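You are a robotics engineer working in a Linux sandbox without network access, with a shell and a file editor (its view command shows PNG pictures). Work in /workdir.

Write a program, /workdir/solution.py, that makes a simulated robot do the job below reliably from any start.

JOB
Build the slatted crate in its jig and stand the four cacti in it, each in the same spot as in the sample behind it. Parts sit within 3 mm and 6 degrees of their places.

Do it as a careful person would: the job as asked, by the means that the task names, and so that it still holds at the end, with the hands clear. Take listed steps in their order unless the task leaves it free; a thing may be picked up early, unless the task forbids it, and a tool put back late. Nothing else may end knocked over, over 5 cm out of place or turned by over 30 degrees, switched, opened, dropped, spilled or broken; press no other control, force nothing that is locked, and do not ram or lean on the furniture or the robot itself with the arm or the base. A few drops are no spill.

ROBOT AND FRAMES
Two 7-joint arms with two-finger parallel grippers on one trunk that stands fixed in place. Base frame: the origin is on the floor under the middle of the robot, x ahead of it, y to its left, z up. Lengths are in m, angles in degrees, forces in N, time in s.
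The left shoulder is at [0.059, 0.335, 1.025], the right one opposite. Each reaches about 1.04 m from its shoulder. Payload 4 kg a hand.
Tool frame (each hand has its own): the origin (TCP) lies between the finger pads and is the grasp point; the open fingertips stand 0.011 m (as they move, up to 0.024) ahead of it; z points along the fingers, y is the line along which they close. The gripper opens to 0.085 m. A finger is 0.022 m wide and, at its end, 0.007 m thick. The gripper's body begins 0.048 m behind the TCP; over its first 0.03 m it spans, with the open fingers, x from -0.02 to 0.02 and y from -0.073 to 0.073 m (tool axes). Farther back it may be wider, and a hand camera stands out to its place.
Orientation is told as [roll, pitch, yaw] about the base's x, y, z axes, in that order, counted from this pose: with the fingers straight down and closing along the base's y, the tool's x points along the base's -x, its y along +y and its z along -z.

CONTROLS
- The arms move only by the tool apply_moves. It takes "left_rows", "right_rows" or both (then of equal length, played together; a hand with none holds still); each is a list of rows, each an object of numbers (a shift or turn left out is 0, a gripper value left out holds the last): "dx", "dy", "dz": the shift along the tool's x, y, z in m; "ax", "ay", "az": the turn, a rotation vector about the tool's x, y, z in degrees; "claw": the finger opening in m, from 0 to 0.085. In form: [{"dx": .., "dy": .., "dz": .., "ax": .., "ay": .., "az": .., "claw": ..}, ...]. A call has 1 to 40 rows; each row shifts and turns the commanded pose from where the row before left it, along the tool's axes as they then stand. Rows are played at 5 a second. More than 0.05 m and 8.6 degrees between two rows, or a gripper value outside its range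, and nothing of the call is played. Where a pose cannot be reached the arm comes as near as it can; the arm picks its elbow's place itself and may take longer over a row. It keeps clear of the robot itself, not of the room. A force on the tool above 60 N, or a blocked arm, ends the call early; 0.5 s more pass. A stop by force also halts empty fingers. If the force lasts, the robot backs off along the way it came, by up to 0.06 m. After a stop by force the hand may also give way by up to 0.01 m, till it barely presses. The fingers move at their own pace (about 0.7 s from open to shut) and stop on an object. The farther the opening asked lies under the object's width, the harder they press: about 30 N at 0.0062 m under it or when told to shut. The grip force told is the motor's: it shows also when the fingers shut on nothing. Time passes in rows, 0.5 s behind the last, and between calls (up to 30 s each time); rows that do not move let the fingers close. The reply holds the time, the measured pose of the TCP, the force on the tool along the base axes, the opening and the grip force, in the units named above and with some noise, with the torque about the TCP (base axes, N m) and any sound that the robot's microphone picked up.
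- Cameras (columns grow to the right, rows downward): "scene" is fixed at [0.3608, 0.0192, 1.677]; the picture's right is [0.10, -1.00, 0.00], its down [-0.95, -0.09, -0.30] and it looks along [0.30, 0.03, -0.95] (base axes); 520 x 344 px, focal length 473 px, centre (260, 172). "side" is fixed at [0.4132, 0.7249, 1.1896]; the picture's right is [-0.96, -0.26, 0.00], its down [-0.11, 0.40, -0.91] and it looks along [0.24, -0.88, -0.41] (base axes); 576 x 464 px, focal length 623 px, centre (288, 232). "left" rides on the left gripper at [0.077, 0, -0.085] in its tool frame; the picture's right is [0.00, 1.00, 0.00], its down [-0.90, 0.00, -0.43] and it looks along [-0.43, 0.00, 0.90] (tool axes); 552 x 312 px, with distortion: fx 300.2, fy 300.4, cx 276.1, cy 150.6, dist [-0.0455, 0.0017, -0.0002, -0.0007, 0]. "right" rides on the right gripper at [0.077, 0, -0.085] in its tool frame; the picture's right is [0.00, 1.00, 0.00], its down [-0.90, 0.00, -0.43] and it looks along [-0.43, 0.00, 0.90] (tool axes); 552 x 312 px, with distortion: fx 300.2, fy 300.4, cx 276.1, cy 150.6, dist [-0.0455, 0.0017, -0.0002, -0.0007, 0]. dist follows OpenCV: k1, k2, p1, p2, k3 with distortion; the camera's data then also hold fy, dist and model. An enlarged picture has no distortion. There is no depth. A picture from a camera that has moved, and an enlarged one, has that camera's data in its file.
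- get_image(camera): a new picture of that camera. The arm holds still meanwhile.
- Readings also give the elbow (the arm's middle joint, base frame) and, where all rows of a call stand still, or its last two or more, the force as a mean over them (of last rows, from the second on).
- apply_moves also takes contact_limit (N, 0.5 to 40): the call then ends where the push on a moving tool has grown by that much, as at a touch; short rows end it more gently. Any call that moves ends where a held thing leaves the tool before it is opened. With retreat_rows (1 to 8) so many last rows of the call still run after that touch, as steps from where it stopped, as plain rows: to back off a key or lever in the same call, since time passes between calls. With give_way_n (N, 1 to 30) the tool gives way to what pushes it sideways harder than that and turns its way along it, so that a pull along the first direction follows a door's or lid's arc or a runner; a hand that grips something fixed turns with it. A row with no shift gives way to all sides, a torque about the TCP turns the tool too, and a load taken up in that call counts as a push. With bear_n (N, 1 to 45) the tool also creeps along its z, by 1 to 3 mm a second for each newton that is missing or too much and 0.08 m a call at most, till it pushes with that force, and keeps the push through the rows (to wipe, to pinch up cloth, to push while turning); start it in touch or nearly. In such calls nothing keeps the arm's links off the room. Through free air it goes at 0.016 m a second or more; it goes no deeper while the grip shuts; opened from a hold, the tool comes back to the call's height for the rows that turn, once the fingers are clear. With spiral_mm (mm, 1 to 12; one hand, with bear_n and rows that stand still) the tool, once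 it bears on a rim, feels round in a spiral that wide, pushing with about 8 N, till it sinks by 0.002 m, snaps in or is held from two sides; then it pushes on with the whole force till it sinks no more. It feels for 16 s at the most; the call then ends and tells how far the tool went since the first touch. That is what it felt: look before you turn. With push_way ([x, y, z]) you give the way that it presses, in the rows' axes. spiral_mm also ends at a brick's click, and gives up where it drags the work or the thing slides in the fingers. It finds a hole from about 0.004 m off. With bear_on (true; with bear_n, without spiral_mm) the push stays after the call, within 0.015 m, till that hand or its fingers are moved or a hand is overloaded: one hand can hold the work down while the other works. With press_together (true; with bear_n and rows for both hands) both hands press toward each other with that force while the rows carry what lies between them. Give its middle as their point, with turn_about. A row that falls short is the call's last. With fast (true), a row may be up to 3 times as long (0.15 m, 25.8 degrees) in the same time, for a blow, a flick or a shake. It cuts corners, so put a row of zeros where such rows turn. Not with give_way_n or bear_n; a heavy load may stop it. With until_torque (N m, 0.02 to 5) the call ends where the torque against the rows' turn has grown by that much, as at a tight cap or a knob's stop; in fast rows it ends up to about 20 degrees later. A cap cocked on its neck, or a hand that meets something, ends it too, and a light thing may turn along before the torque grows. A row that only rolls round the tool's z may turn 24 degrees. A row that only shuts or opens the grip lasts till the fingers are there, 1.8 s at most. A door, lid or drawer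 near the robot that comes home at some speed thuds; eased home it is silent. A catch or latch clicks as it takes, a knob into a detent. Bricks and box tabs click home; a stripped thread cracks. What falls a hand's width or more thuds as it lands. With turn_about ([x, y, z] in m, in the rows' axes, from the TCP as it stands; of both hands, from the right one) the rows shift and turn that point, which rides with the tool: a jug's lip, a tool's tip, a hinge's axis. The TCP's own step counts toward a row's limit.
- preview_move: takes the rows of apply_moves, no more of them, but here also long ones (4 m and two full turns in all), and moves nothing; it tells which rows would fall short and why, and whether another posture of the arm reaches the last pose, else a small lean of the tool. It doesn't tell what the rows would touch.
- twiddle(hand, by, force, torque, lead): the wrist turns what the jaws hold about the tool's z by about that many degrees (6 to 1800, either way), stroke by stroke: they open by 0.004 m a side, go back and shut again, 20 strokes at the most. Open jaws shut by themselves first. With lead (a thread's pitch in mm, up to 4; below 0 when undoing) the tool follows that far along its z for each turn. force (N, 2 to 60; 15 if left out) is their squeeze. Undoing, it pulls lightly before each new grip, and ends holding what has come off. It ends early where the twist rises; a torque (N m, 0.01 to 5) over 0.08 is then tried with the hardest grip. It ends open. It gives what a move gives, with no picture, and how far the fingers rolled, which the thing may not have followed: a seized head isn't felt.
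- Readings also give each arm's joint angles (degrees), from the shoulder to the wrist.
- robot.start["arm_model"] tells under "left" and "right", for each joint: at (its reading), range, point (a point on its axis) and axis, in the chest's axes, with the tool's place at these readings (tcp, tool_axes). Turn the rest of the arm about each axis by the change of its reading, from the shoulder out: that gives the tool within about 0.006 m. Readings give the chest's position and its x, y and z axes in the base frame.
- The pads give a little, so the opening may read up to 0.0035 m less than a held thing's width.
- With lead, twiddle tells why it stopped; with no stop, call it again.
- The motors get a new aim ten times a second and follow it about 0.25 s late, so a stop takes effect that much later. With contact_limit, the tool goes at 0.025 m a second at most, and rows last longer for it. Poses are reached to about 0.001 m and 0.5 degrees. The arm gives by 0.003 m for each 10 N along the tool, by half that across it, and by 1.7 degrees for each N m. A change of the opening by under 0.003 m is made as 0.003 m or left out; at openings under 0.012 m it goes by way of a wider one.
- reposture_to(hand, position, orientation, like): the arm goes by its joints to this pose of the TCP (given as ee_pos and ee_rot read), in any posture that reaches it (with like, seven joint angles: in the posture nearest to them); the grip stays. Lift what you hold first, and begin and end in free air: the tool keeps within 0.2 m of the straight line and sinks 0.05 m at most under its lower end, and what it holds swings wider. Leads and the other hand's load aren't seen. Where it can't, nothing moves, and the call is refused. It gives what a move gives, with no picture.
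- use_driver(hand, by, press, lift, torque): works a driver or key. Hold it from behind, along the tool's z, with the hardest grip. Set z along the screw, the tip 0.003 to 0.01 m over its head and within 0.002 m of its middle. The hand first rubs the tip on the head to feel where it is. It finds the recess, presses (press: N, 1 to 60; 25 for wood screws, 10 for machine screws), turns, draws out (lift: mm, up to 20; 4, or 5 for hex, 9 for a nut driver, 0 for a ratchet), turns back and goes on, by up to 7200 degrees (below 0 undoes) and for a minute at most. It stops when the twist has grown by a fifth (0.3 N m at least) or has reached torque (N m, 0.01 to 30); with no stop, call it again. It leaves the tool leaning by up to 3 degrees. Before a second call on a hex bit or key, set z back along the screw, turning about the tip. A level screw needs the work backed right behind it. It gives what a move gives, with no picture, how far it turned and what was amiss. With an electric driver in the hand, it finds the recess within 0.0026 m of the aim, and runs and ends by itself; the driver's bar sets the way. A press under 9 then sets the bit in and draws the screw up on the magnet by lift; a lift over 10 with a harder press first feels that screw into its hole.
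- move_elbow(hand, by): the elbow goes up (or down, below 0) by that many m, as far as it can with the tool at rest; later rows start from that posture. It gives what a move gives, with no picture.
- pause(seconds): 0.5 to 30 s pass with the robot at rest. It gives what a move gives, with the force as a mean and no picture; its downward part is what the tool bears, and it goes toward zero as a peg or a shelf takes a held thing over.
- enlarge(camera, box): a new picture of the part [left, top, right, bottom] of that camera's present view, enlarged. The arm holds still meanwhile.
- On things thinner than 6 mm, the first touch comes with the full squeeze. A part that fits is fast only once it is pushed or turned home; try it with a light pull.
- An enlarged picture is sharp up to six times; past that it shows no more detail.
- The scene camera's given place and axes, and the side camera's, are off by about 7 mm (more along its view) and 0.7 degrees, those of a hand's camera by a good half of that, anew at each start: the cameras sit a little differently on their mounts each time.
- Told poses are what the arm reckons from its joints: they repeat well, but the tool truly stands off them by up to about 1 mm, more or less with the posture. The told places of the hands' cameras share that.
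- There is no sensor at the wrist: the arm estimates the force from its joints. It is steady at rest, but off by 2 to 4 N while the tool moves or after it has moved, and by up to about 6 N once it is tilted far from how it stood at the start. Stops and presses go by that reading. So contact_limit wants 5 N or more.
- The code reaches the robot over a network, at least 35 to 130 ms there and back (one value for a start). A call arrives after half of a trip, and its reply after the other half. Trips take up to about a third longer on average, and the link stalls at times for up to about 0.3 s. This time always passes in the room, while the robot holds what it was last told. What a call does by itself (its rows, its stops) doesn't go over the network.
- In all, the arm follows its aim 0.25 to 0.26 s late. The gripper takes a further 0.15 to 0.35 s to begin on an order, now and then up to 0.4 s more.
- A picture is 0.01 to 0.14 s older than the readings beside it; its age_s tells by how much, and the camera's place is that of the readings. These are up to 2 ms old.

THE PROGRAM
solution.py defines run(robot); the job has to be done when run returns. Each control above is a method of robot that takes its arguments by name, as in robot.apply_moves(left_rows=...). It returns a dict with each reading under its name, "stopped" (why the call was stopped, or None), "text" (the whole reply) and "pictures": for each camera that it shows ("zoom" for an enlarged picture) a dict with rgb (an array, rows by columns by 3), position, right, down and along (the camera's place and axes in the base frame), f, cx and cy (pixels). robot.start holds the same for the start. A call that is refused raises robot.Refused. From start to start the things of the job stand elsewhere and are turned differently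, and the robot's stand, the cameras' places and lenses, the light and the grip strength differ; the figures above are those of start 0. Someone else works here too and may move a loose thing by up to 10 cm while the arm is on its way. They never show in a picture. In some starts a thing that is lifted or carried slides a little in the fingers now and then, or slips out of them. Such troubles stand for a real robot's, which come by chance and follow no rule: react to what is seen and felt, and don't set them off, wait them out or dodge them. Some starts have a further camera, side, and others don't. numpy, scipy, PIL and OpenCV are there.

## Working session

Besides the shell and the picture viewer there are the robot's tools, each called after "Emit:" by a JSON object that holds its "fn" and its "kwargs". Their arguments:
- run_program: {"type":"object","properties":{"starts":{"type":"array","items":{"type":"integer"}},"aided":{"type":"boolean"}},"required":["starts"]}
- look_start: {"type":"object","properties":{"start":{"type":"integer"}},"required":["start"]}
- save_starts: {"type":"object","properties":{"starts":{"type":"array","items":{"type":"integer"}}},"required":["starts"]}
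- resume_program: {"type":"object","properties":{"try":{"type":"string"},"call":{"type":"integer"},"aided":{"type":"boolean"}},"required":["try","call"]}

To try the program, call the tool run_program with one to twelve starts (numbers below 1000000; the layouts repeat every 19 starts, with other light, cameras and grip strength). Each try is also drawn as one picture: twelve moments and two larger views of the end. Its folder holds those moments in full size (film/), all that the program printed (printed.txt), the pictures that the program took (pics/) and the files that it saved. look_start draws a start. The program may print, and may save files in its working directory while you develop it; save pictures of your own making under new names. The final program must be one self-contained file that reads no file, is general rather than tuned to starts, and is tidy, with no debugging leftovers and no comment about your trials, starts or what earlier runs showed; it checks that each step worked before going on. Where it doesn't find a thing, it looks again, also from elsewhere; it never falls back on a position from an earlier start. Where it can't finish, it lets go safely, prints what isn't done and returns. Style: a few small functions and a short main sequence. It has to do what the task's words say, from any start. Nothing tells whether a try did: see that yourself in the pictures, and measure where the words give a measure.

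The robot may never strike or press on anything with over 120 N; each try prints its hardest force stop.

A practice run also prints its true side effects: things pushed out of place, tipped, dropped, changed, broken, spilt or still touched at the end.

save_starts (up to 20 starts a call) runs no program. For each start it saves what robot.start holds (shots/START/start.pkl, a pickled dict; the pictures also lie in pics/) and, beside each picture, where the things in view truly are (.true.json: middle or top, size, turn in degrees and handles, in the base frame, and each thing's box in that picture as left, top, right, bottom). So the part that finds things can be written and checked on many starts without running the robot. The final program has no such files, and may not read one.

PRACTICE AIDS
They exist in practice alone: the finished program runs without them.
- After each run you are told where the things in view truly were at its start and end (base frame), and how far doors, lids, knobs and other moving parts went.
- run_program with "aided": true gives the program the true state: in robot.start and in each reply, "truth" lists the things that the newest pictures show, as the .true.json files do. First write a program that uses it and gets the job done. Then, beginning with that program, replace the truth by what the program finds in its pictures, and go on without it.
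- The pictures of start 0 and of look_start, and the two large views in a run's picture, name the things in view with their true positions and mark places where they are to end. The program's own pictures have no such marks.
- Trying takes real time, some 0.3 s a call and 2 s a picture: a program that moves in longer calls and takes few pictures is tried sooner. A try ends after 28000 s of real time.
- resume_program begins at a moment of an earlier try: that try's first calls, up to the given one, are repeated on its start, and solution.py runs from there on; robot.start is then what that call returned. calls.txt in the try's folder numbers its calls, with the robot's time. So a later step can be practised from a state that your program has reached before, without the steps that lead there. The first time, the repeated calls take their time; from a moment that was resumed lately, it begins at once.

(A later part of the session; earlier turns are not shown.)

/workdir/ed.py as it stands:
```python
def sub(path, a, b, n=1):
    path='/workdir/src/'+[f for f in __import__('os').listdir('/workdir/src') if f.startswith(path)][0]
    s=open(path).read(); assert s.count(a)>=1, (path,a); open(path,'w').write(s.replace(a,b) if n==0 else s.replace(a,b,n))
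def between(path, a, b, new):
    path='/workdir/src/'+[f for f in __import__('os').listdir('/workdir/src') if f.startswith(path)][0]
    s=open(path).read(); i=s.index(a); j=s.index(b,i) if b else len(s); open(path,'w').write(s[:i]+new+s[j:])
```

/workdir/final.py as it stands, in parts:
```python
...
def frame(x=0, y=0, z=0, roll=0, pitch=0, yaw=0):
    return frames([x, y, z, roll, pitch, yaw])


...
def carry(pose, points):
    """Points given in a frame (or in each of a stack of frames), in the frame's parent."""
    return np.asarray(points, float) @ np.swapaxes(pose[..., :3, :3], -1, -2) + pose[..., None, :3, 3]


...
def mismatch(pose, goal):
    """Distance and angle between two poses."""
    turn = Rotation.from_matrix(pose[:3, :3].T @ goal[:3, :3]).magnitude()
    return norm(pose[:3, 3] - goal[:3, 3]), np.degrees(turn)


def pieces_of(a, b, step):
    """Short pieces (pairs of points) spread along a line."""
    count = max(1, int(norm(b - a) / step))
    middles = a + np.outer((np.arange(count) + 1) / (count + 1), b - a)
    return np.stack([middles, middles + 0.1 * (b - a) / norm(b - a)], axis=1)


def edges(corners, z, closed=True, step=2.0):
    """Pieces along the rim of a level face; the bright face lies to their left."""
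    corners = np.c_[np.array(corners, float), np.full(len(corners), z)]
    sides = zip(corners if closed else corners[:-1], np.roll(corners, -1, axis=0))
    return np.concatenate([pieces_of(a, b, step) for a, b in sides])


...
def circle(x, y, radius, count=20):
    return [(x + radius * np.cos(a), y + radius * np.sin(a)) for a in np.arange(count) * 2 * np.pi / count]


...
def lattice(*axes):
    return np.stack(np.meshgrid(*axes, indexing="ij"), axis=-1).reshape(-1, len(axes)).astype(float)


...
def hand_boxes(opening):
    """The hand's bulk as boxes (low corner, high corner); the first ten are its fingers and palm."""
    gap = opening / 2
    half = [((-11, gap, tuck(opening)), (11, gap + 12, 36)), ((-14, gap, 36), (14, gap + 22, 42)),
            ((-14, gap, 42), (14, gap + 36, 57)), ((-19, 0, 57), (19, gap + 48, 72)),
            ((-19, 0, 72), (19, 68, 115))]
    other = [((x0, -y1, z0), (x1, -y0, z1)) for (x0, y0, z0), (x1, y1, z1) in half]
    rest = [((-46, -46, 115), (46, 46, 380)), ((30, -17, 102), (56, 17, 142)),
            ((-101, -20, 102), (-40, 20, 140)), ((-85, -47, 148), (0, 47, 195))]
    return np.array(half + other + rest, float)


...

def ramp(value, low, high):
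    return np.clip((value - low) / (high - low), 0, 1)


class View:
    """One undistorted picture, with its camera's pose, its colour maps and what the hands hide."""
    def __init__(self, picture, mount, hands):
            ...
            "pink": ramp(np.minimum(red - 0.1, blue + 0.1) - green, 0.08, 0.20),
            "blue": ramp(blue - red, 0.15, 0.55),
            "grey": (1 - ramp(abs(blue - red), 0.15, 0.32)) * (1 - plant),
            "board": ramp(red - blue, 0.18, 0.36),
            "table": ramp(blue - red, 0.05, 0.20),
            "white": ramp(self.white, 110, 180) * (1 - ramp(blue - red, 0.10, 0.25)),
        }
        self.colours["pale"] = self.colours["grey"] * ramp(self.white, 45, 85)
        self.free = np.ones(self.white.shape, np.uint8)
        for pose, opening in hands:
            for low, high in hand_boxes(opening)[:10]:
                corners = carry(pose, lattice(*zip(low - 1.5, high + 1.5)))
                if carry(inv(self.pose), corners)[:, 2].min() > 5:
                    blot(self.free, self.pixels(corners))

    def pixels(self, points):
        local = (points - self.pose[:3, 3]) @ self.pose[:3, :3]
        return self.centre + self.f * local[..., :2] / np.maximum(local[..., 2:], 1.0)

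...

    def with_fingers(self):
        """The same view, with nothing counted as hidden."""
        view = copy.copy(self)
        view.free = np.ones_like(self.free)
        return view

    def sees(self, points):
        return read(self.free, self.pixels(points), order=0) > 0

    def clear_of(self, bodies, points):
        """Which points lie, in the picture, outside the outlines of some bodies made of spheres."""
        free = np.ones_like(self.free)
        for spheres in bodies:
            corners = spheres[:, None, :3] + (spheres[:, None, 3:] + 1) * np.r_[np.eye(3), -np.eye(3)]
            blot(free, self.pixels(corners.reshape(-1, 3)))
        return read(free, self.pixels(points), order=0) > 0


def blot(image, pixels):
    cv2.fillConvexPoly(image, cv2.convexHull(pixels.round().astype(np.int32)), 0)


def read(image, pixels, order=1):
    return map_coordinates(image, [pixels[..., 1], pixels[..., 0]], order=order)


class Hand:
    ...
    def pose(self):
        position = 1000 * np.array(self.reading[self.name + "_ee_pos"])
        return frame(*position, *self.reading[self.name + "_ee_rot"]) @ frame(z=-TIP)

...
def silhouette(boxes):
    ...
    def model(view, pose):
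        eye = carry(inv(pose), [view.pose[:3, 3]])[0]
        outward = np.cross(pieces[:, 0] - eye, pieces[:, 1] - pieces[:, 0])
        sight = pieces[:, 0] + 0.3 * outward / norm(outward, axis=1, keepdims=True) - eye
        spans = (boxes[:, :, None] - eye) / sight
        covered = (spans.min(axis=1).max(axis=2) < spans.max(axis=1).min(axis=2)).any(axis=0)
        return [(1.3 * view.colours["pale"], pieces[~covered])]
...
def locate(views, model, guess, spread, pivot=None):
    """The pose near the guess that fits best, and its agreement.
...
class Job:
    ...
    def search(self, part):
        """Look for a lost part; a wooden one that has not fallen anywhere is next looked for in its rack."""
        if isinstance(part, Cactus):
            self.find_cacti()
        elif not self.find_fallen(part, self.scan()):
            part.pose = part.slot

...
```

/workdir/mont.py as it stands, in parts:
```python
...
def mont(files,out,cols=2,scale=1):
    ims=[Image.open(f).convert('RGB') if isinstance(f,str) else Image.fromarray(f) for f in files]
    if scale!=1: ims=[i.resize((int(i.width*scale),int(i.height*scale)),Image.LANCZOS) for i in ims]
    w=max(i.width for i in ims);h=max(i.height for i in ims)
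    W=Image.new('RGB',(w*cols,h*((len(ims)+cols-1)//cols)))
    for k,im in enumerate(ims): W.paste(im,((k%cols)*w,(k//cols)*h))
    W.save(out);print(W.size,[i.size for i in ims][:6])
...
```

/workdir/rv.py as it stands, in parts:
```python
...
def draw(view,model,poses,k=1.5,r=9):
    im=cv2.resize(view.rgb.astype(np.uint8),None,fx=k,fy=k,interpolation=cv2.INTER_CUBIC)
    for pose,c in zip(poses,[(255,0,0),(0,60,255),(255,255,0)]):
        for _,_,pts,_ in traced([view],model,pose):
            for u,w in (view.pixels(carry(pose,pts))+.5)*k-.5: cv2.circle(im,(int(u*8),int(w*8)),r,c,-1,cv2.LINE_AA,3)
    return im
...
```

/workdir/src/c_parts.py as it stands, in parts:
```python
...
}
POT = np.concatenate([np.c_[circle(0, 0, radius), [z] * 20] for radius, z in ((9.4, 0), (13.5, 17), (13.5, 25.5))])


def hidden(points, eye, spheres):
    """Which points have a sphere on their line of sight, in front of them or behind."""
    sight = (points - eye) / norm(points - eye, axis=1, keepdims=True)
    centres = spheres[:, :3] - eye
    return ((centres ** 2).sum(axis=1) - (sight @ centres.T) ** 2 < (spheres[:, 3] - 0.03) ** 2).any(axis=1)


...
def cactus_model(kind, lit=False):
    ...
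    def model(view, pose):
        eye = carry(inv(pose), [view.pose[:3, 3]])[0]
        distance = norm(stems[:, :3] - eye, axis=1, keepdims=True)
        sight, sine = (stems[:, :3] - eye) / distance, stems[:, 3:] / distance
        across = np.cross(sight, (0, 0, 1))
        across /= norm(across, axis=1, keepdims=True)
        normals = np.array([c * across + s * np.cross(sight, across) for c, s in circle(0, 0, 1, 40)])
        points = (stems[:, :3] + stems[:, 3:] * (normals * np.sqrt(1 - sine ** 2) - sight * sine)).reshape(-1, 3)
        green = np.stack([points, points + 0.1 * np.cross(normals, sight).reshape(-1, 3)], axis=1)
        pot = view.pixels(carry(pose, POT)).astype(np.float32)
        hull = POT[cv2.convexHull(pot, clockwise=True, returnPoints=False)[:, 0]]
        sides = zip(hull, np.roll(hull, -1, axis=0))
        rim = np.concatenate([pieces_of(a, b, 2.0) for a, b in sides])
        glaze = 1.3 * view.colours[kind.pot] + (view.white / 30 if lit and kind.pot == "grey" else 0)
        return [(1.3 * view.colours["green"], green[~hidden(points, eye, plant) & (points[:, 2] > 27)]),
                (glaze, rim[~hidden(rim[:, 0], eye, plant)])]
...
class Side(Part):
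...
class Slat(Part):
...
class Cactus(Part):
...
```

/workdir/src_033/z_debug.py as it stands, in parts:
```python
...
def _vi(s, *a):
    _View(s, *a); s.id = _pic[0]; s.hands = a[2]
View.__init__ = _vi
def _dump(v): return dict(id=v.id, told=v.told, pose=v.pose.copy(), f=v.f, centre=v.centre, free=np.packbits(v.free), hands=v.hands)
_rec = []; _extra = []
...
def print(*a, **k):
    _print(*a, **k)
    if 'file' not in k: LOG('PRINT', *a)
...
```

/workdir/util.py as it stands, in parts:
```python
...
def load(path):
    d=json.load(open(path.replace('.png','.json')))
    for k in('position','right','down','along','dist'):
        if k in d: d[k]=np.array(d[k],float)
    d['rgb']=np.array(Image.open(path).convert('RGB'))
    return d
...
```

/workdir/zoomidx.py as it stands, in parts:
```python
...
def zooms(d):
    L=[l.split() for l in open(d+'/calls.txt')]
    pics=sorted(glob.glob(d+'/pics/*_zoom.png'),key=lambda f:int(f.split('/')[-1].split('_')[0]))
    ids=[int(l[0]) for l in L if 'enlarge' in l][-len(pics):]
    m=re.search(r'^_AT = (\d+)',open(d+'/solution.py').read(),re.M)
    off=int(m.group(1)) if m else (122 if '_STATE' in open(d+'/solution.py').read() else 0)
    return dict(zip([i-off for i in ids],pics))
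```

View /workdir/v/a.png

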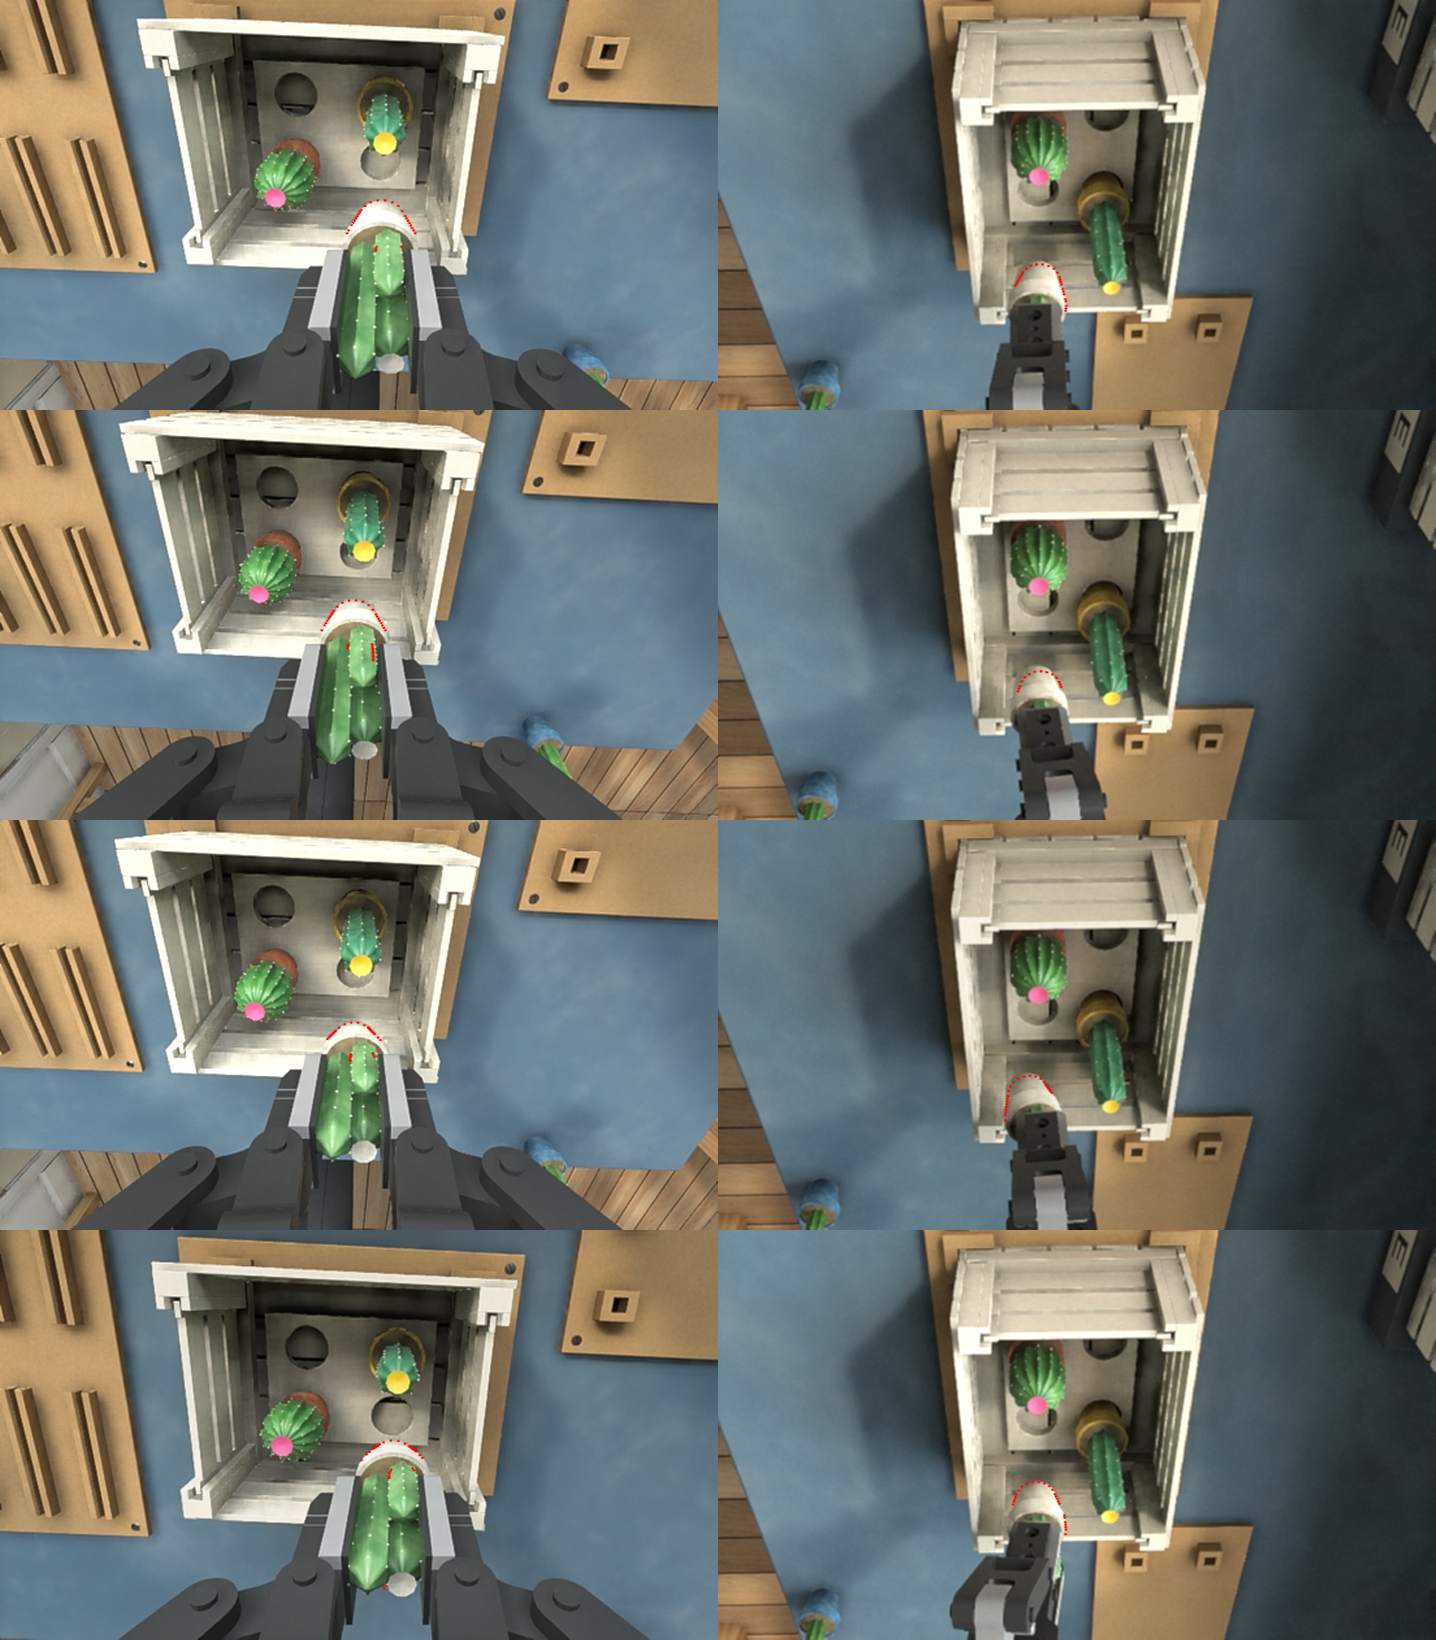

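```bash
cd /workdir && cat dv.py mk.sh ed.py zoomidx.py | head -70; cat > t54.py <<'E'
# build a cache of in-hand measure cases: (run, index, name, views, guess, pivot, old pose, truth)
import sys,re
from rv import *
out=[]
for d in sorted(glob.glob('runs/0*_start*')):
    if int(d[5:8])<24 or not os.path.exists(d+'/rec.pkl'): continue
    rec=pickle.load(open(d+'/rec.pkl','rb'))['rec']; Z=__import__('zoomidx').zooms(d)
    L={int(l.split()[1][1:]):l for l in open(d+'/log.txt') if len(l.split())>2 and l.split()[2]=='measure'}
    groups={}
    for i in sorted(L): groups.setdefault(tuple(v['id'] for v in rec[i]['views']),[]).append(i)
    for g in groups.values():
        i=g[0]; sc=[float(re.search(r'\] (-?\d\.\d\d) \[',L[j]).group(1)) for j in g]
        k=int(np.argmax([s-0.005*mismatch(rec[j]['pose'],rec[i]['guess'])[1] for s,j in zip(sc,g)])); R=rec[g[k]]
        key=R['name'].split()[0] if 'cactus' in R['name'] else R['name']
        xs=[x for x in R['truth'] or [] if key in x['name'] and 'dresser' not in x['name'] and 'sample' not in x['name'] and x['foot_top_z'][0]>0.745]
        xs=[x for x in xs if key!='end slat' or x['centre'][2]>0.81]
        if not xs: continue
        x=min(xs,key=lambda x:norm(1000*np.array(x['centre'][:2])-R['pose'][:2,3]))
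        out.append(dict(run=d[5:],i=i,name=key,views=R['views'],files=[Z[v['id']] for v in R['views']],guess=rec[i]['guess'],pivot=R['pivot'],old=R['pose'],score=sc[k],truth=x))
pickle.dump(out,open('cases.pkl','wb'))
import collections; print(collections.Counter(c['name'] for c in out)); print(out[-1]['truth'])
E
python t54.py
```

```text
import pickle,sys,time,os
for f in ('a_base','b_vision','c_parts','d_survey','e_job'):
    if os.path.exists(f'/workdir/src/{f}.py'): exec(open(f'/workdir/src/{f}.py').read())
from mont import mont
np.set_printoptions(precision=2,suppress=True,linewidth=150)
def mk(d,mount=np.eye(4)):
    T=d['told']
    v=View(dict(right=T[:3,0],down=T[:3,1],along=T[:3,2],position=T[:3,3]/1000,f=d['f'],cx=d['centre'][0]+.5,cy=d['centre'][1]+.5,rgb=d['rgb']),mount,[])
    v.free=d['free']
    if 'pose' in d: v.pose=d['pose'].copy()
    return v
def over(v,model,pose,k=1,col=(255,0,0),im=None):
    if im is None: im=cv2.resize(v.rgb.astype('u1'),None,fx=k,fy=k,interpolation=cv2.INTER_CUBIC)
    for _,_,pts,out in traced([v],model,pose):
        for u,w in (v.pixels(carry(pose,pts))+.5)*k-.5:
            cv2.circle(im,(int(round(u*8)),int(round(w*8))),6,col,-1,cv2.LINE_AA,3)
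    return im
def six(p): return np.r_[p[:3,3],angles(p)]
#!/bin/bash
cd /workdir; cat src/a_base.py src/b_vision.py src/c_parts.py src/d_survey.py src/e_job.py > final.py
if [ "$1" = final ]; then cp final.py solution.py; else cat final.py src/z_debug.py > solution.py; fi
python3 -m py_compile solution.py && wc -l final.py
def sub(path, a, b, n=1):
    path='/workdir/src/'+[f for f in __import__('os').listdir('/workdir/src') if f.startswith(path)][0]
    s=open(path).read(); assert s.count(a)>=1, (path,a); open(path,'w').write(s.replace(a,b) if n==0 else s.replace(a,b,n))
def between(path, a, b, new):
    path='/workdir/src/'+[f for f in __import__('os').listdir('/workdir/src') if f.startswith(path)][0]
    s=open(path).read(); i=s.index(a); j=s.index(b,i) if b else len(s); open(path,'w').write(s[:i]+new+s[j:])
import glob,re
def zooms(d):
    L=[l.split() for l in open(d+'/calls.txt')]
    pics=sorted(glob.glob(d+'/pics/*_zoom.png'),key=lambda f:int(f.split('/')[-1].split('_')[0]))
    ids=[int(l[0]) for l in L if 'enlarge' in l][-len(pics):]
    m=re.search(r'^_AT = (\d+)',open(d+'/solution.py').read(),re.M)
    off=int(m.group(1)) if m else (122 if '_STATE' in open(d+'/solution.py').read() else 0)
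    return dict(zip([i-off for i in ids],pics))
Counter({'end slat': 272, 'side': 56, 'cluster': 41, 'saguaro': 34, 'column': 21, 'barrel': 17})
{'name': 'big potted saguaro cactus', 'centre': [0.695, -0.018, 0.86], 'size': [0.031, 0.027, 0.094], 'yaw': -1.0, 'tilt': 0, 'foot_top_z': [0.813, 0.907]}
```

```bash
cd /workdir && cp -r src src_034pre && python - <<'E'
from ed import *
sub('a','''def ramp(value, low, high):''','''def struck(boxes, eye, points, within=np.inf):
    """Which lines of sight pass through a box, within that share of the way to their points."""
    spans = (boxes[:, :, None] - eye) / (points - eye)
    entry, leave = spans.min(axis=1).max(axis=2), spans.max(axis=1).min(axis=2)
    return ((entry < np.minimum(leave, within)) & (leave > 0)).any(axis=0)


def ramp(value, low, high):''')
between('a','''        self.free = np.ones(self.white.shape, np.uint8)''','''    def pixels(self, points):''','''        self.hands = [(inv(pose) @ self.pose, hand_boxes(opening)[:10] + [[-1.5], [1.5]]) for pose, opening in hands]
        self.free = np.ones(self.white.shape, np.uint8)
        for camera, boxes in self.hands:
            for low, high in boxes:
                corners = carry(inv(camera), lattice(*zip(low, high)))
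                if corners[:, 2].min() > 5:
                    blot(self.free, self.pixels(carry(self.pose, corners)))

''')
between('a','''    def with_fingers(self):''','''    def clear_of(self''','''    def with_fingers(self):
        """The same view, with nothing counted as hidden."""
        view = copy.copy(self)
        view.hands = []
        return view

    def sees(self, points):
        """Which points lie in the picture, with no finger or palm before them."""
        seen = read(np.ones_like(self.free), self.pixels(points), order=0) > 0
        for camera, boxes in self.hands:
            seen &= ~struck(boxes, camera[:3, 3], carry(camera @ inv(self.pose), points), 1)
        return seen

''')
between('b','''        sight = pieces[:, 0] + 0.3''','''        return [(1.3''','''        covered = struck(boxes, eye, pieces[:, 0] + 0.3 * outward / norm(outward, axis=1, keepdims=True))
''')
sub('z',"s.id = _pic[0]; s.hands = a[2]","s.id = _pic[0]; s._hands = a[2]")
sub('z',"hands=v.hands)","hands=v._hands)")
E
cat > t55.py <<'E'
# offline in-hand fits against the truth
import sys
from rv import *
H={'barrel':30,'column':42,'cluster':40,'saguaro':47,'end slat':0,'side':-34}
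C=pickle.load(open('cases.pkl','rb'))
def views(c):
    out=[]
    for v,f in zip(c['views'],c['files']):
        t=v['told']; pic=dict(rgb=np.array(Image.open(f).convert('RGB')),right=t[:3,0],down=t[:3,1],along=t[:3,2],position=t[:3,3]/1000,f=v['f'],cx=v['centre'][0]+.5,cy=v['centre'][1]+.5)
        # the mount is not recorded apart from the crate offset: take it from the first view of that hand in the run
        o=View(pic,MOUNT(c,v),v['hands']); o.pose=v['pose'].copy(); out.append(o)
    return out
_m={}
def MOUNT(c,v):
    if c['run'] not in _m:
        rec=pickle.load(open('runs/'+c['run']+'/rec.pkl','rb'))['rec']; _m[c['run']]=[w for R in rec for w in R['views'] if R['spread'][0]==4 and R['name']=='marks']
    w=[w for w in _m[c['run']] if w['id']==v['id']][0]
    return inv(w['told'])@w['pose']
def part_of(c): return Slat('end slat',frame(),frame()) if c['name']=='end slat' else Side('side',frame(),frame()) if c['name']=='side' else Cactus(c['name'],frame())
def err(c,pose):
    x=c['truth']; return np.r_[carry(pose,[(0,0,H[c['name']])])[0]-1000*np.array(x['centre']), np.degrees(np.arccos(min(1,pose[2,2])))-x['tilt']]
def now(c,V,part):
    pivot=c['pivot']; expected=inv(pivot)@c['guess']
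    guesses=[pivot@frame(pitch=t)@expected for t in (0,-10,10)]
    fits=[locate(V,part.outline,g,part.wobble,pivot) for g in guesses]
    return max(fits,key=lambda f:f[1]-0.005*mismatch(f[0],guesses[0])[1])
def stats(n,A):
    A=np.array(A); m=np.median(A,0); print('%-10s'%n,len(A),'med',m.round(1),'68%',np.percentile(abs(A-m*[1,1,1,0]),68,axis=0).round(1),'95%',np.percentile(abs(A-m*[1,1,1,0]),95,axis=0).round(1))
def job(a):
    c,fit=a; return fit(c,views(c),part_of(c))
def test(fit,names,pick=lambda c:True,show=False):
    from multiprocessing import Pool
    res={}
    for n in names:
        cs=[c for c in C if c['name']==n and pick(c)]
        with Pool(2) as p: R=p.map(job,[(c,fit) for c in cs])
        stats(n+' old',[err(c,c['old']) for c in cs]); stats(n+' new',[err(c,r[0]) for c,r in zip(cs,R)]); print('   score',np.percentile([r[1] for r in R],[0,10,50]).round(2))
        for c,r in zip(cs,R):
            e=err(c,r[0]); res[c['run'],c['i']]=r
            if show and (abs(e[3])>4 or abs(e[0])>3.5): print('    ',c['run'],c['i'],e.round(1),'%.2f'%r[1],'tilt',c['truth']['tilt'],'old',err(c,c['old']).round(1))
    return res
if __name__=='__main__': test(now,sys.argv[1].split(','),show=len(sys.argv)>2)
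E
export OMP_NUM_THREADS=1; time python t55.py cluster,column,barrel,saguaro,side 1
```

```text
cluster old 41 med [ 0.1  0.5  1.9 -0.1] 68% [1.2 0.9 2.3 2.7] 95% [2.4 1.2 5.6 5.9]
cluster new 41 med [0.  0.5 1.4 0. ] 68% [1.2 0.8 1.7 1.6] 95% [2.5 1.  6.  5.9]
   score [0.52 0.65 0.78]
     033_start25 174 [-2.8  0.7  4.   5.9] 0.87 tilt 0 old [-2.7  0.7  3.5  5.5]
     033_start25 184 [-1.4  0.2  6.6 -6.1] 0.67 tilt 8 old [-1.4  0.5  6.8 -5.9]
     033_start25 199 [-1.8  1.   6.3  5.2] 0.84 tilt 1 old [0.4 0.9 1.9 0.4]
     033_start25 204 [-1.7  1.2  4.6  7.4] 0.85 tilt 0 old [-1.7  1.2  4.   7.3]
     033_start25 209 [ 0.   1.4  7.9 -4.5] 0.77 tilt 6 old [ 0.1  1.4  7.9 -4.5]
column old 21 med [-0.1  0.1  1.2  0.9] 68% [0.9 0.8 0.7 1.4] 95% [2.6 1.3 2.  4.2]
column new 21 med [-0.1  0.1  1.5  0.9] 68% [1.2 0.7 0.8 1.5] 95% [2.2 1.2 2.2 4.2]
   score [0.69 0.78 0.9 ]
     033_start22 236 [-2.9  0.2  0.9  4.4] 0.85 tilt 0 old [-2.9  0.2  0.9  4.4]
     033_start22 241 [-2.4  0.1  1.5 -4.2] 0.79 tilt 5 old [-2.3  0.2  1.7 -4.2]
barrel old 17 med [-0.8  0.5  0.8 -0. ] 68% [0.9 0.7 0.6 0.9] 95% [1.6 1.2 0.9 2.2]
barrel new 17 med [-0.8  0.5  0.9  0.3] 68% [0.9 0.6 0.6 0.9] 95% [1.8 1.1 1.3 2.6]
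   score [0.77 0.81 0.85]
     027_start16 245 [-3.6  0.8  0.9  0.9] 0.84 tilt 1 old [-3.   0.9  0.8 -0.4]
saguaro old 34 med [0.  0.6 2.8 0.4] 68% [0.9 0.7 1.2 1. ] 95% [1.8 1.8 2.  3.1]
saguaro new 34 med [0.1 0.4 1.9 0.6] 68% [0.6 0.5 1.6 0.9] 95% [1.7 0.8 3.1 2.8]
   score [0.58 0.63 0.77]
side old   56 med [ 6.3  0.4 -0.7  0.2] 68% [12.1  1.3  0.7  0.6] 95% [13.3  4.   2.7  2. ]
side new   56 med [ 6.   0.3 -0.5  0.2] 68% [11.9  1.2  0.7  0.6] 95% [13.   4.1  2.8  1.8]
   score [0.76 0.82 0.93]
     024_start0 6 [-7.3  0.7 -0.9  0.2] 0.91 tilt 0 old [-7.3  0.7 -0.9  0.2]
     024_start0 16 [ 5.6  0.3 -1.2  0.3] 0.96 tilt 0 old [ 5.6  0.3 -1.2  0.3]
     024_start1 6 [-7.  -0.6 -0.4 -0.2] 0.80 tilt 1 old [-6.9 -0.6 -0.5 -0.2]
     024_start1 11 [-6.5 -0.7 -0.6  0.2] 0.78 tilt 0 old [-6.4 -0.7 -0.6  0.2]
     024_start1 24 [ 7.9 -1.1 -0.6 -0.4] 0.92 tilt 1 old [ 8.  -1.2 -0.8 -0.3]
     024_start16 6 [-7.   0.7 -0.9  0.1] 0.89 tilt 0 old [-6.4  0.7 -1.2  0.1]
     024_start16 16 [ 6.1 -0.5  0.7  1.3] 0.92 tilt 0 old [ 7.1  0.5 -1.3  0.2]
     024_start16 22 [ 6.9  4.8 -0.   4.1] 0.87 tilt 0 old [ 7.   4.8 -0.1  4.1]
     024_start16 27 [ 5.7  3.5 -0.9 -0.1] 0.86 tilt 3 old [ 5.8  3.4 -0.7  0.1]
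     024_start16 32 [ 6.4  3.2 -1.   0.2] 0.84 tilt 0 old [ 6.5  3.9 -1.2  2.3]
     024_start16 37 [6.5 7.2 5.  3.5] 0.88 tilt 3 old [6.6 7.2 4.9 3.5]
     024_start7 6 [-6.8  0.4  0.4  0.4] 0.76 tilt 0 old [-6.5  0.4  0.3  0.4]
     024_start7 16 [6.6 1.8 0.1 0.7] 0.90 tilt 0 old [ 7.8  1.9 -0.7  0.6]
     024_start7 21 [ 6.2  1.1 -0.1  0.2] 0.96 tilt 0 old [ 7.1  1.2 -0.7  0.2]
     025_start16 7 [ 7.5  4.1 -2.6  1.9] 0.99 tilt 1 old [ 8.1  4.3 -3.1  1.9]
     025_start16 12 [ 8.5  4.3 -2.9 -1.7] 0.98 tilt 2 old [ 8.6  4.2 -2.8 -1.5]
     025_start16 17 [ 8.1  4.4 -3.4 -1.3] 0.99 tilt 2 old [ 8.3  4.4 -3.5 -1.3]
     025_start16 22 [ 7.   4.3 -3.  -1.4] 0.98 tilt 2 old [ 7.1  4.4 -3.2 -1.4]
     025_start16 27 [ 7.3  3.4 -3.1 -1.3] 0.99 tilt 2 old [ 7.4  3.4 -3.2 -1.3]
     025_start16 32 [ 7.8  4.3 -3.9 -1.5] 0.99 tilt 2 old [ 7.9  4.3 -3.9 -1.5]
     025_start16 37 [ 6.7  4.  -2.3 -1.1] 0.99 tilt 2 old [ 7.4  4.2 -2.9 -1.1]
     025_start16 42 [ 5.6  3.4 -2.4 -1.2] 0.93 tilt 2 old [ 6.6  3.8 -3.2 -1.1]
     025_start16 47 [ 7.4  4.4 -3.2 -1.3] 0.98 tilt 2 old [ 7.5  4.4 -3.3 -1.3]
     025_start16 52 [ 7.1  4.4 -3.2 -1.4] 0.99 tilt 2 old [ 7.2  4.4 -3.2 -1.3]
     027_start10 6 [-6.5  0.2 -0.6  0.3] 0.87 tilt 0 old [-6.6  0.3 -0.5  0.3]
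     027_start10 16 [ 6.  -0.4 -0.2 -0.7] 0.98 tilt 1 old [ 5.9 -0.5 -0.1 -0.7]
     027_start10 21 [ 5.2 -1.  -0.5  0.2] 0.98 tilt 0 old [ 5.2 -0.8 -0.6  0.3]
     027_start16 6 [-7.6  0.5 -0.1  0.4] 0.83 tilt 0 old [-6.5  0.5 -1.   0.4]
     027_start16 16 [ 6.9  0.1 -0.5  0.3] 0.97 tilt 0 old [ 7.2  0.  -0.5  0.1]
     027_start16 21 [ 5.9  0.2 -0.9 -0.3] 0.96 tilt 1 old [ 7.   0.4 -1.7 -0.5]
     027_start16 26 [ 6.7  0.4  0.2 -0.9] 0.97 tilt 2 old [ 7.9  0.8 -0.9 -1. ]
     027_start16 31 [ 6.   0.4 -0.4 -0.6] 0.97 tilt 1 old [ 6.9  0.8 -1.4 -0.7]
     027_start17 6 [-5.7  0.2  0.5  0.2] 0.79 tilt 0 old [-5.8  0.2  0.6  0.2]
     027_start17 11 [-7.2 -0.2 -0.2  0.3] 0.84 tilt 2 old [-7.2 -0.2 -0.1  0.3]
     027_start17 21 [ 6.6 -0.9 -0.2  0.1] 0.98 tilt 0 old [ 6.6 -0.8 -0.2  0.2]
     027_start4 6 [-6.   0.3 -0.8  0.1] 0.87 tilt 0 old [-5.9  0.3 -0.9  0.1]
     027_start4 16 [ 7.2  0.6 -0.7  0.4] 0.99 tilt 0 old [ 7.2  0.6 -0.7  0.4]
     028_start11 6 [-6.1  0.1 -0.1  0.4] 0.87 tilt 0 old [-6.2  0.1 -0.1  0.3]
     028_start11 11 [-7.  -0.5 -0.6  0.7] 0.89 tilt 2 old [-7.1 -0.6 -0.5  0.7]
     028_start11 16 [-6.  -0.8 -0.6  0. ] 0.87 tilt 0 old [-6.  -0.8 -0.6  0. ]
     028_start11 27 [ 7.9 -1.  -0.4  0.2] 0.97 tilt 0 old [ 8.  -1.1 -0.4  0.4]
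     028_start12 6 [-6.8 -0.3 -0.2  0.3] 0.92 tilt 0 old [-6.7 -0.3 -0.3  0.3]
     028_start12 17 [ 6.7 -0.6  0.   0.3] 0.99 tilt 0 old [ 6.7 -0.6  0.1  0.3]
     028_start13 6 [-7.   0.3 -1.3  0.2] 0.82 tilt 0 old [-6.8  0.2 -1.4  0.2]
     028_start13 17 [ 5.9  0.9 -0.2  0.5] 0.98 tilt 0 old [ 5.9  0.8 -0.1  0.6]
     028_start15 6 [-6.2  0.4 -0.4  0.7] 0.83 tilt 0 old [-5.7  0.5 -0.8  0.7]
     028_start15 17 [7.3 0.1 0.4 0.5] 0.98 tilt 0 old [7.  0.  0.7 0.5]
     033_start21 6 [-6.7  0.5  0.2  0.2] 0.87 tilt 0 old [-6.8  0.5  0.2  0.2]
     033_start21 17 [ 5.8  0.1 -0.1  0.1] 0.98 tilt 0 old [ 5.8  0.2 -0.2  0.2]
     033_start22 6 [-6.2  0.1 -0.4  0.5] 0.82 tilt 0 old [-6.2  0.1 -0.4  0.5]
     033_start22 11 [-5.6 -0.2 -0.7  0.3] 0.81 tilt 0 old [-5.6 -0.2 -0.7  0.3]
     033_start22 22 [ 7.7 -0.3 -1.1  0.4] 0.98 tilt 0 old [ 7.7 -0.3 -1.   0.5]
     033_start24 6 [-6.2 -0.3 -0.8  0.2] 0.85 tilt 0 old [-6.2 -0.3 -0.8  0.2]
     033_start24 17 [ 6.3  0.7 -0.5  0.1] 0.98 tilt 0 old [ 6.3  0.7 -0.4  0.1]
     033_start25 6 [-6.2 -0.2 -1.1  0.1] 0.82 tilt 0 old [-6.2 -0.2 -1.1  0.1]
     033_start25 17 [ 6.3  0.1 -0.1  0.2] 0.97 tilt 0 old [6.3 0.  0.1 0.3]
real	1m5.720s
user	1m57.956s
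sys	0m2.422s
```

```bash
cd /workdir && cat > t56.py <<'E'
import sys
from t55 import *
def show(sel,fit,k=2.6,w=170,h=230,cols=6):
    ims=[]
    for a in sel:
        n,i=a.split('/'); c=[c for c in C if c['run']==n.replace(':','_start') and c['i']==int(i)][0]; V=views(c); part=part_of(c); pose,s=fit(c,V,part); print(a,err(c,pose).round(1),round(s,2),c['truth']['tilt'])
        for v in V:
            im=draw(v,part.outline,[pose],k,7); p=(v.pixels(carry(pose,[(0,0,H[c['name']])]))[0]*k).astype(int)
            ims.append(cv2.copyMakeBorder(im,500,500,500,500,0)[p[1]+500-h:p[1]+500+h,p[0]+500-w:p[0]+500+w])
    mont(ims,'v/a.png',cols,1)
if __name__=='__main__': show(sys.argv[1:],now,cols=4)
E
python t56.py 033:25/174 033:25/204 033:25/209 033:22/236
```

```text
033:25/174 [-2.8  0.7  4.   5.9] 0.87 0
033:25/204 [-1.7  1.2  4.6  7.4] 0.85 0
033:25/209 [ 0.   1.4  7.9 -4.5] 0.77 6
033:22/236 [-2.9  0.2  0.9  4.4] 0.85 0
(1360, 920) [(340, 460), (340, 460), (340, 460), (340, 460), (340, 460), (340, 460)]
```

View /workdir/v/a.png

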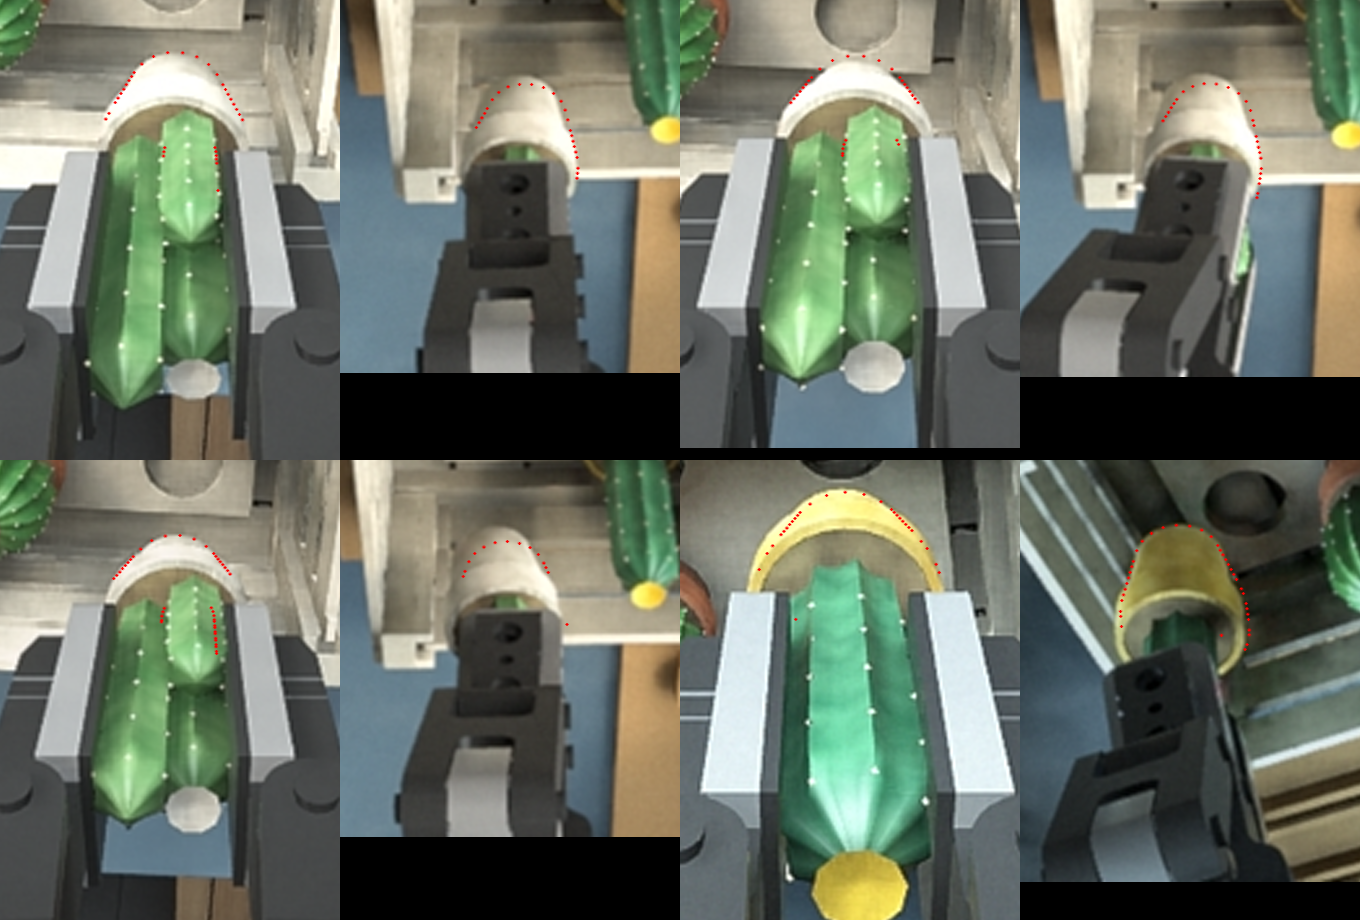

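```bash
cd /workdir && python - <<'E'
from ed import *
sub('a','''((-14, gap, 42), (14, gap + 36, 57)), ((-19, 0, 57), (19, gap + 48, 72)),''','''((-14, gap, 42), (14, gap + 36, 57)), ((-19, gap, 57), (19, gap + 48, 72)),''')
sub('a','''    rest = [((-46, -46, 115), (46, 46, 380)), ((30, -17, 102), (56, 17, 142)),
''','''    rest = [((-19, -gap, 57), (19, gap, 72)), ((-46, -46, 115), (46, 46, 380)), ((30, -17, 102), (56, 17, 142)),
''')
E
export OMP_NUM_THREADS=1; python t55.py cluster,column,barrel,saguaro 1;  python t56.py 033:25/174 033:25/204 033:25/209 033:22/236
```

```text
cluster old 41 med [ 0.1  0.5  1.9 -0.1] 68% [1.2 0.9 2.3 2.7] 95% [2.4 1.2 5.6 5.9]
cluster new 41 med [0.  0.4 1.3 0.8] 68% [1.  0.6 1.2 1.4] 95% [2.6 1.2 3.4 2.4]
   score [0.47 0.65 0.79]
     033_start25 219 [3.9 1.  6.2 3. ] 0.88 tilt 2 old [ 2.2  1.3  7.4 -0.6]
column old 21 med [-0.1  0.1  1.2  0.9] 68% [0.9 0.8 0.7 1.4] 95% [2.6 1.3 2.  4.2]
column new 21 med [-0.1  0.2  1.4  0.6] 68% [1.1 0.7 0.9 1.2] 95% [2.  1.2 2.3 3.6]
   score [0.69 0.75 0.9 ]
barrel old 17 med [-0.8  0.5  0.8 -0. ] 68% [0.9 0.7 0.6 0.9] 95% [1.6 1.2 0.9 2.2]
barrel new 17 med [-0.8  0.5  0.9  0.3] 68% [0.9 0.6 0.6 0.9] 95% [1.8 1.1 1.3 2.6]
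   score [0.77 0.81 0.85]
     027_start16 245 [-3.6  0.8  0.9  0.9] 0.84 tilt 1 old [-3.   0.9  0.8 -0.4]
saguaro old 34 med [0.  0.6 2.8 0.4] 68% [0.9 0.7 1.2 1. ] 95% [1.8 1.8 2.  3.1]
saguaro new 34 med [0.4 0.4 1.9 0.7] 68% [0.9 0.5 1.5 1.3] 95% [2.  0.9 3.  3.2]
   score [0.62 0.63 0.72]
     028_start12 190 [2.9 0.4 2.5 4.2] 0.68 tilt 1 old [ 0.6  0.7  3.9 -0.7]
033:25/174 [0.2 0.9 2.8 2.4] 0.84 0
033:25/204 [0.9 1.  1.4 0.7] 0.84 0
033:25/209 [-1.2  1.1 -1.1  0.2] 0.71 6
033:22/236 [-0.2  0.2  0.5  0.2] 0.8 0
(1360, 920) [(340, 460), (340, 460), (340, 460), (340, 460), (340, 460), (340, 460)]
```

View /workdir/v/a.png

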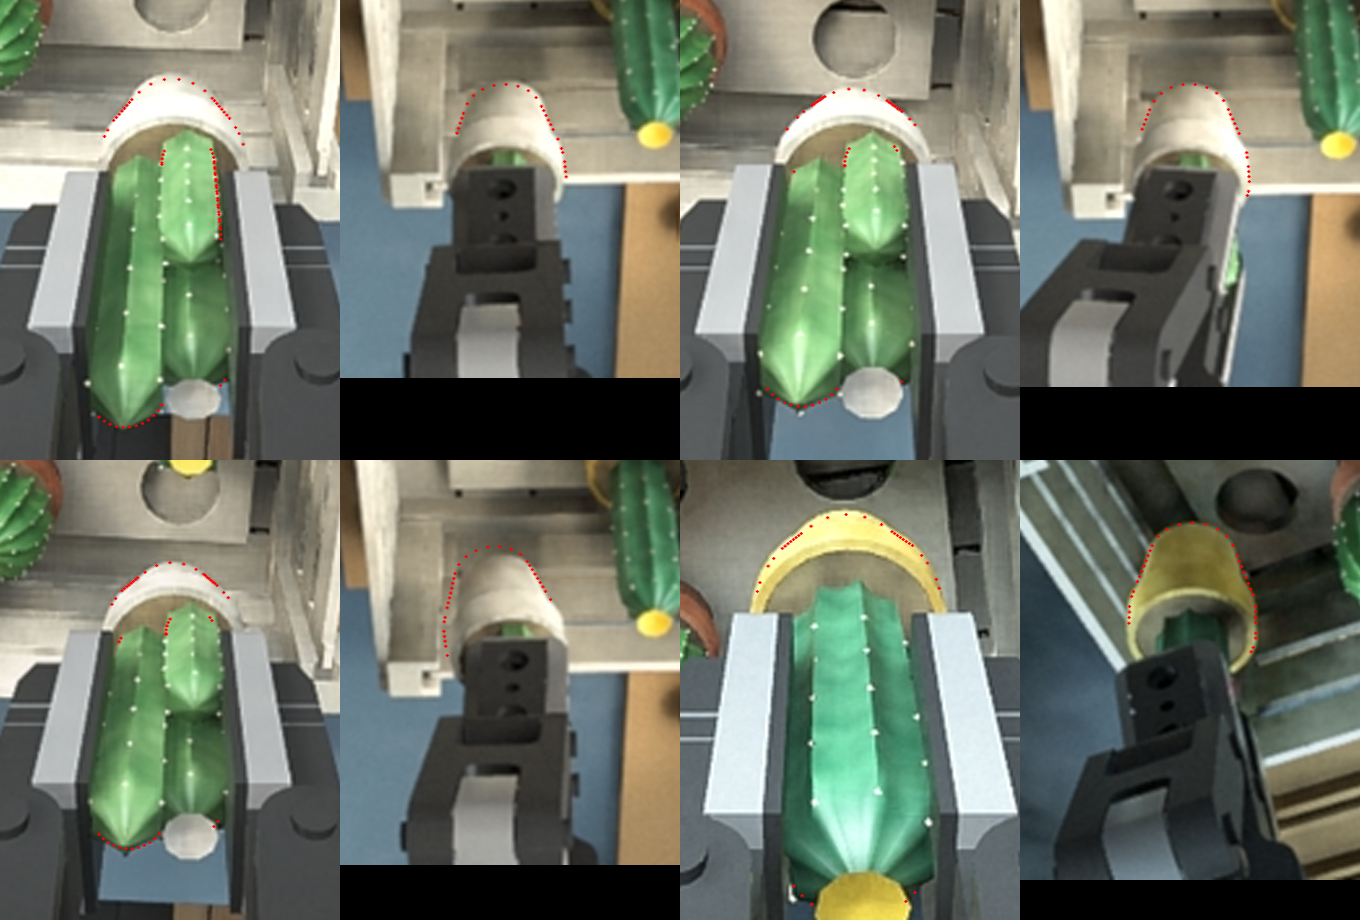

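```bash
cd /workdir && python - <<'E'
from ed import *
sub('c','''

def hidden(points''','''SOIL_EDGES = edges(circle(0, 0, SOIL_R, 30)[::-1], 25.5, step=1.2)


def hidden(points''')
sub('c','POT = np.conc','SOIL_R = float(__import__("os").environ.get("R", 12.2))\nPOT = np.conc')
sub('c','''        rim = np.concatenate([pieces_of(a, b, 2.0) for a, b in sides])
''','''        near = SOIL_EDGES[lit & (SOIL_EDGES[:, 0, :2] @ eye[:2] > 0)]
        rim = np.concatenate([pieces_of(a, b, 2.0) for a, b in sides] + [near])
''')
E
export OMP_NUM_THREADS=1; for r in 11.8 12.4; do R=$r python t55.py cluster,column,barrel,saguaro 1 | grep -v old\ [0-9]; done;  python t56.py 033:25/219 033:25/209 028:12/190 027:16/245
```

```text
cluster new 41 med [-0.1  0.5  1.3  0.9] 68% [0.7 0.6 0.9 1.1] 95% [1.9 1.2 2.4 2.2]
   score [0.62 0.74 0.82]
     028_start11 169 [-1.8  0.5 -0.8  4.2] 0.71 tilt 1 old [-0.2 -0.7 -3.1 -0.6]
column new 21 med [-0.8  0.2  1.7  0.6] 68% [0.8 0.7 1.1 0.9] 95% [1.4 1.1 2.5 2. ]
   score [0.62 0.8  0.88]
barrel new 17 med [-1.   0.2  0.9  0.2] 68% [0.8 0.6 0.6 1.1] 95% [1.7 1.1 1.  1.7]
   score [0.8  0.83 0.86]
saguaro new 34 med [ 0.1  0.2 -0.   0.7] 68% [0.7 0.6 0.6 1.4] 95% [1.7 1.1 1.5 2.8]
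   score [0.61 0.64 0.7 ]
cluster new 41 med [0.1 0.5 1.6 0.7] 68% [0.7 0.7 1.  1.4] 95% [1.8 1.4 2.7 3.9]
   score [0.6  0.69 0.8 ]
     024_start0 147 [-0.5 -0.6  1.9  4.3] 0.75 tilt 0 old [-1.  -0.5  0.3  0.8]
     033_start25 244 [ 0.7 -0.2  5.3 -8.4] 0.61 tilt 12 old [ 2.5  0.1  6.  -1.3]
column new 21 med [-1.3  0.2  2.5  1.2] 68% [1.1 0.6 1.3 1.6] 95% [2.  1.3 2.2 3.2]
   score [0.65 0.71 0.82]
     028_start13 216 [-2.5  0.7  3.4  7.2] 0.67 tilt 0 old [ 0.2  1.  -0.3  0.9]
barrel new 17 med [-1.3  0.4  1.1  0.8] 68% [1.1 0.7 0.5 1.2] 95% [2.6 1.5 1.3 2. ]
   score [0.77 0.77 0.81]
     027_start16 245 [-4.1  0.9  0.8  1.9] 0.83 tilt 1 old [-3.   0.9  0.8 -0.4]
saguaro new 34 med [0.  0.3 0.9 0.8] 68% [0.8 0.6 0.8 1.1] 95% [1.5 0.9 1.3 2.1]
   score [0.6  0.63 0.73]
033:25/219 [3.9 1.  6.2 3. ] 0.85 2
033:25/209 [-1.4  0.9 -1.1  0.2] 0.75 6
028:12/190 [1.4 0.5 0.5 2.3] 0.73 1
027:16/245 [-3.7  0.9  1.   1.2] 0.84 1
(1360, 920) [(340, 460), (340, 460), (340, 460), (340, 460), (340, 460), (340, 460)]
```

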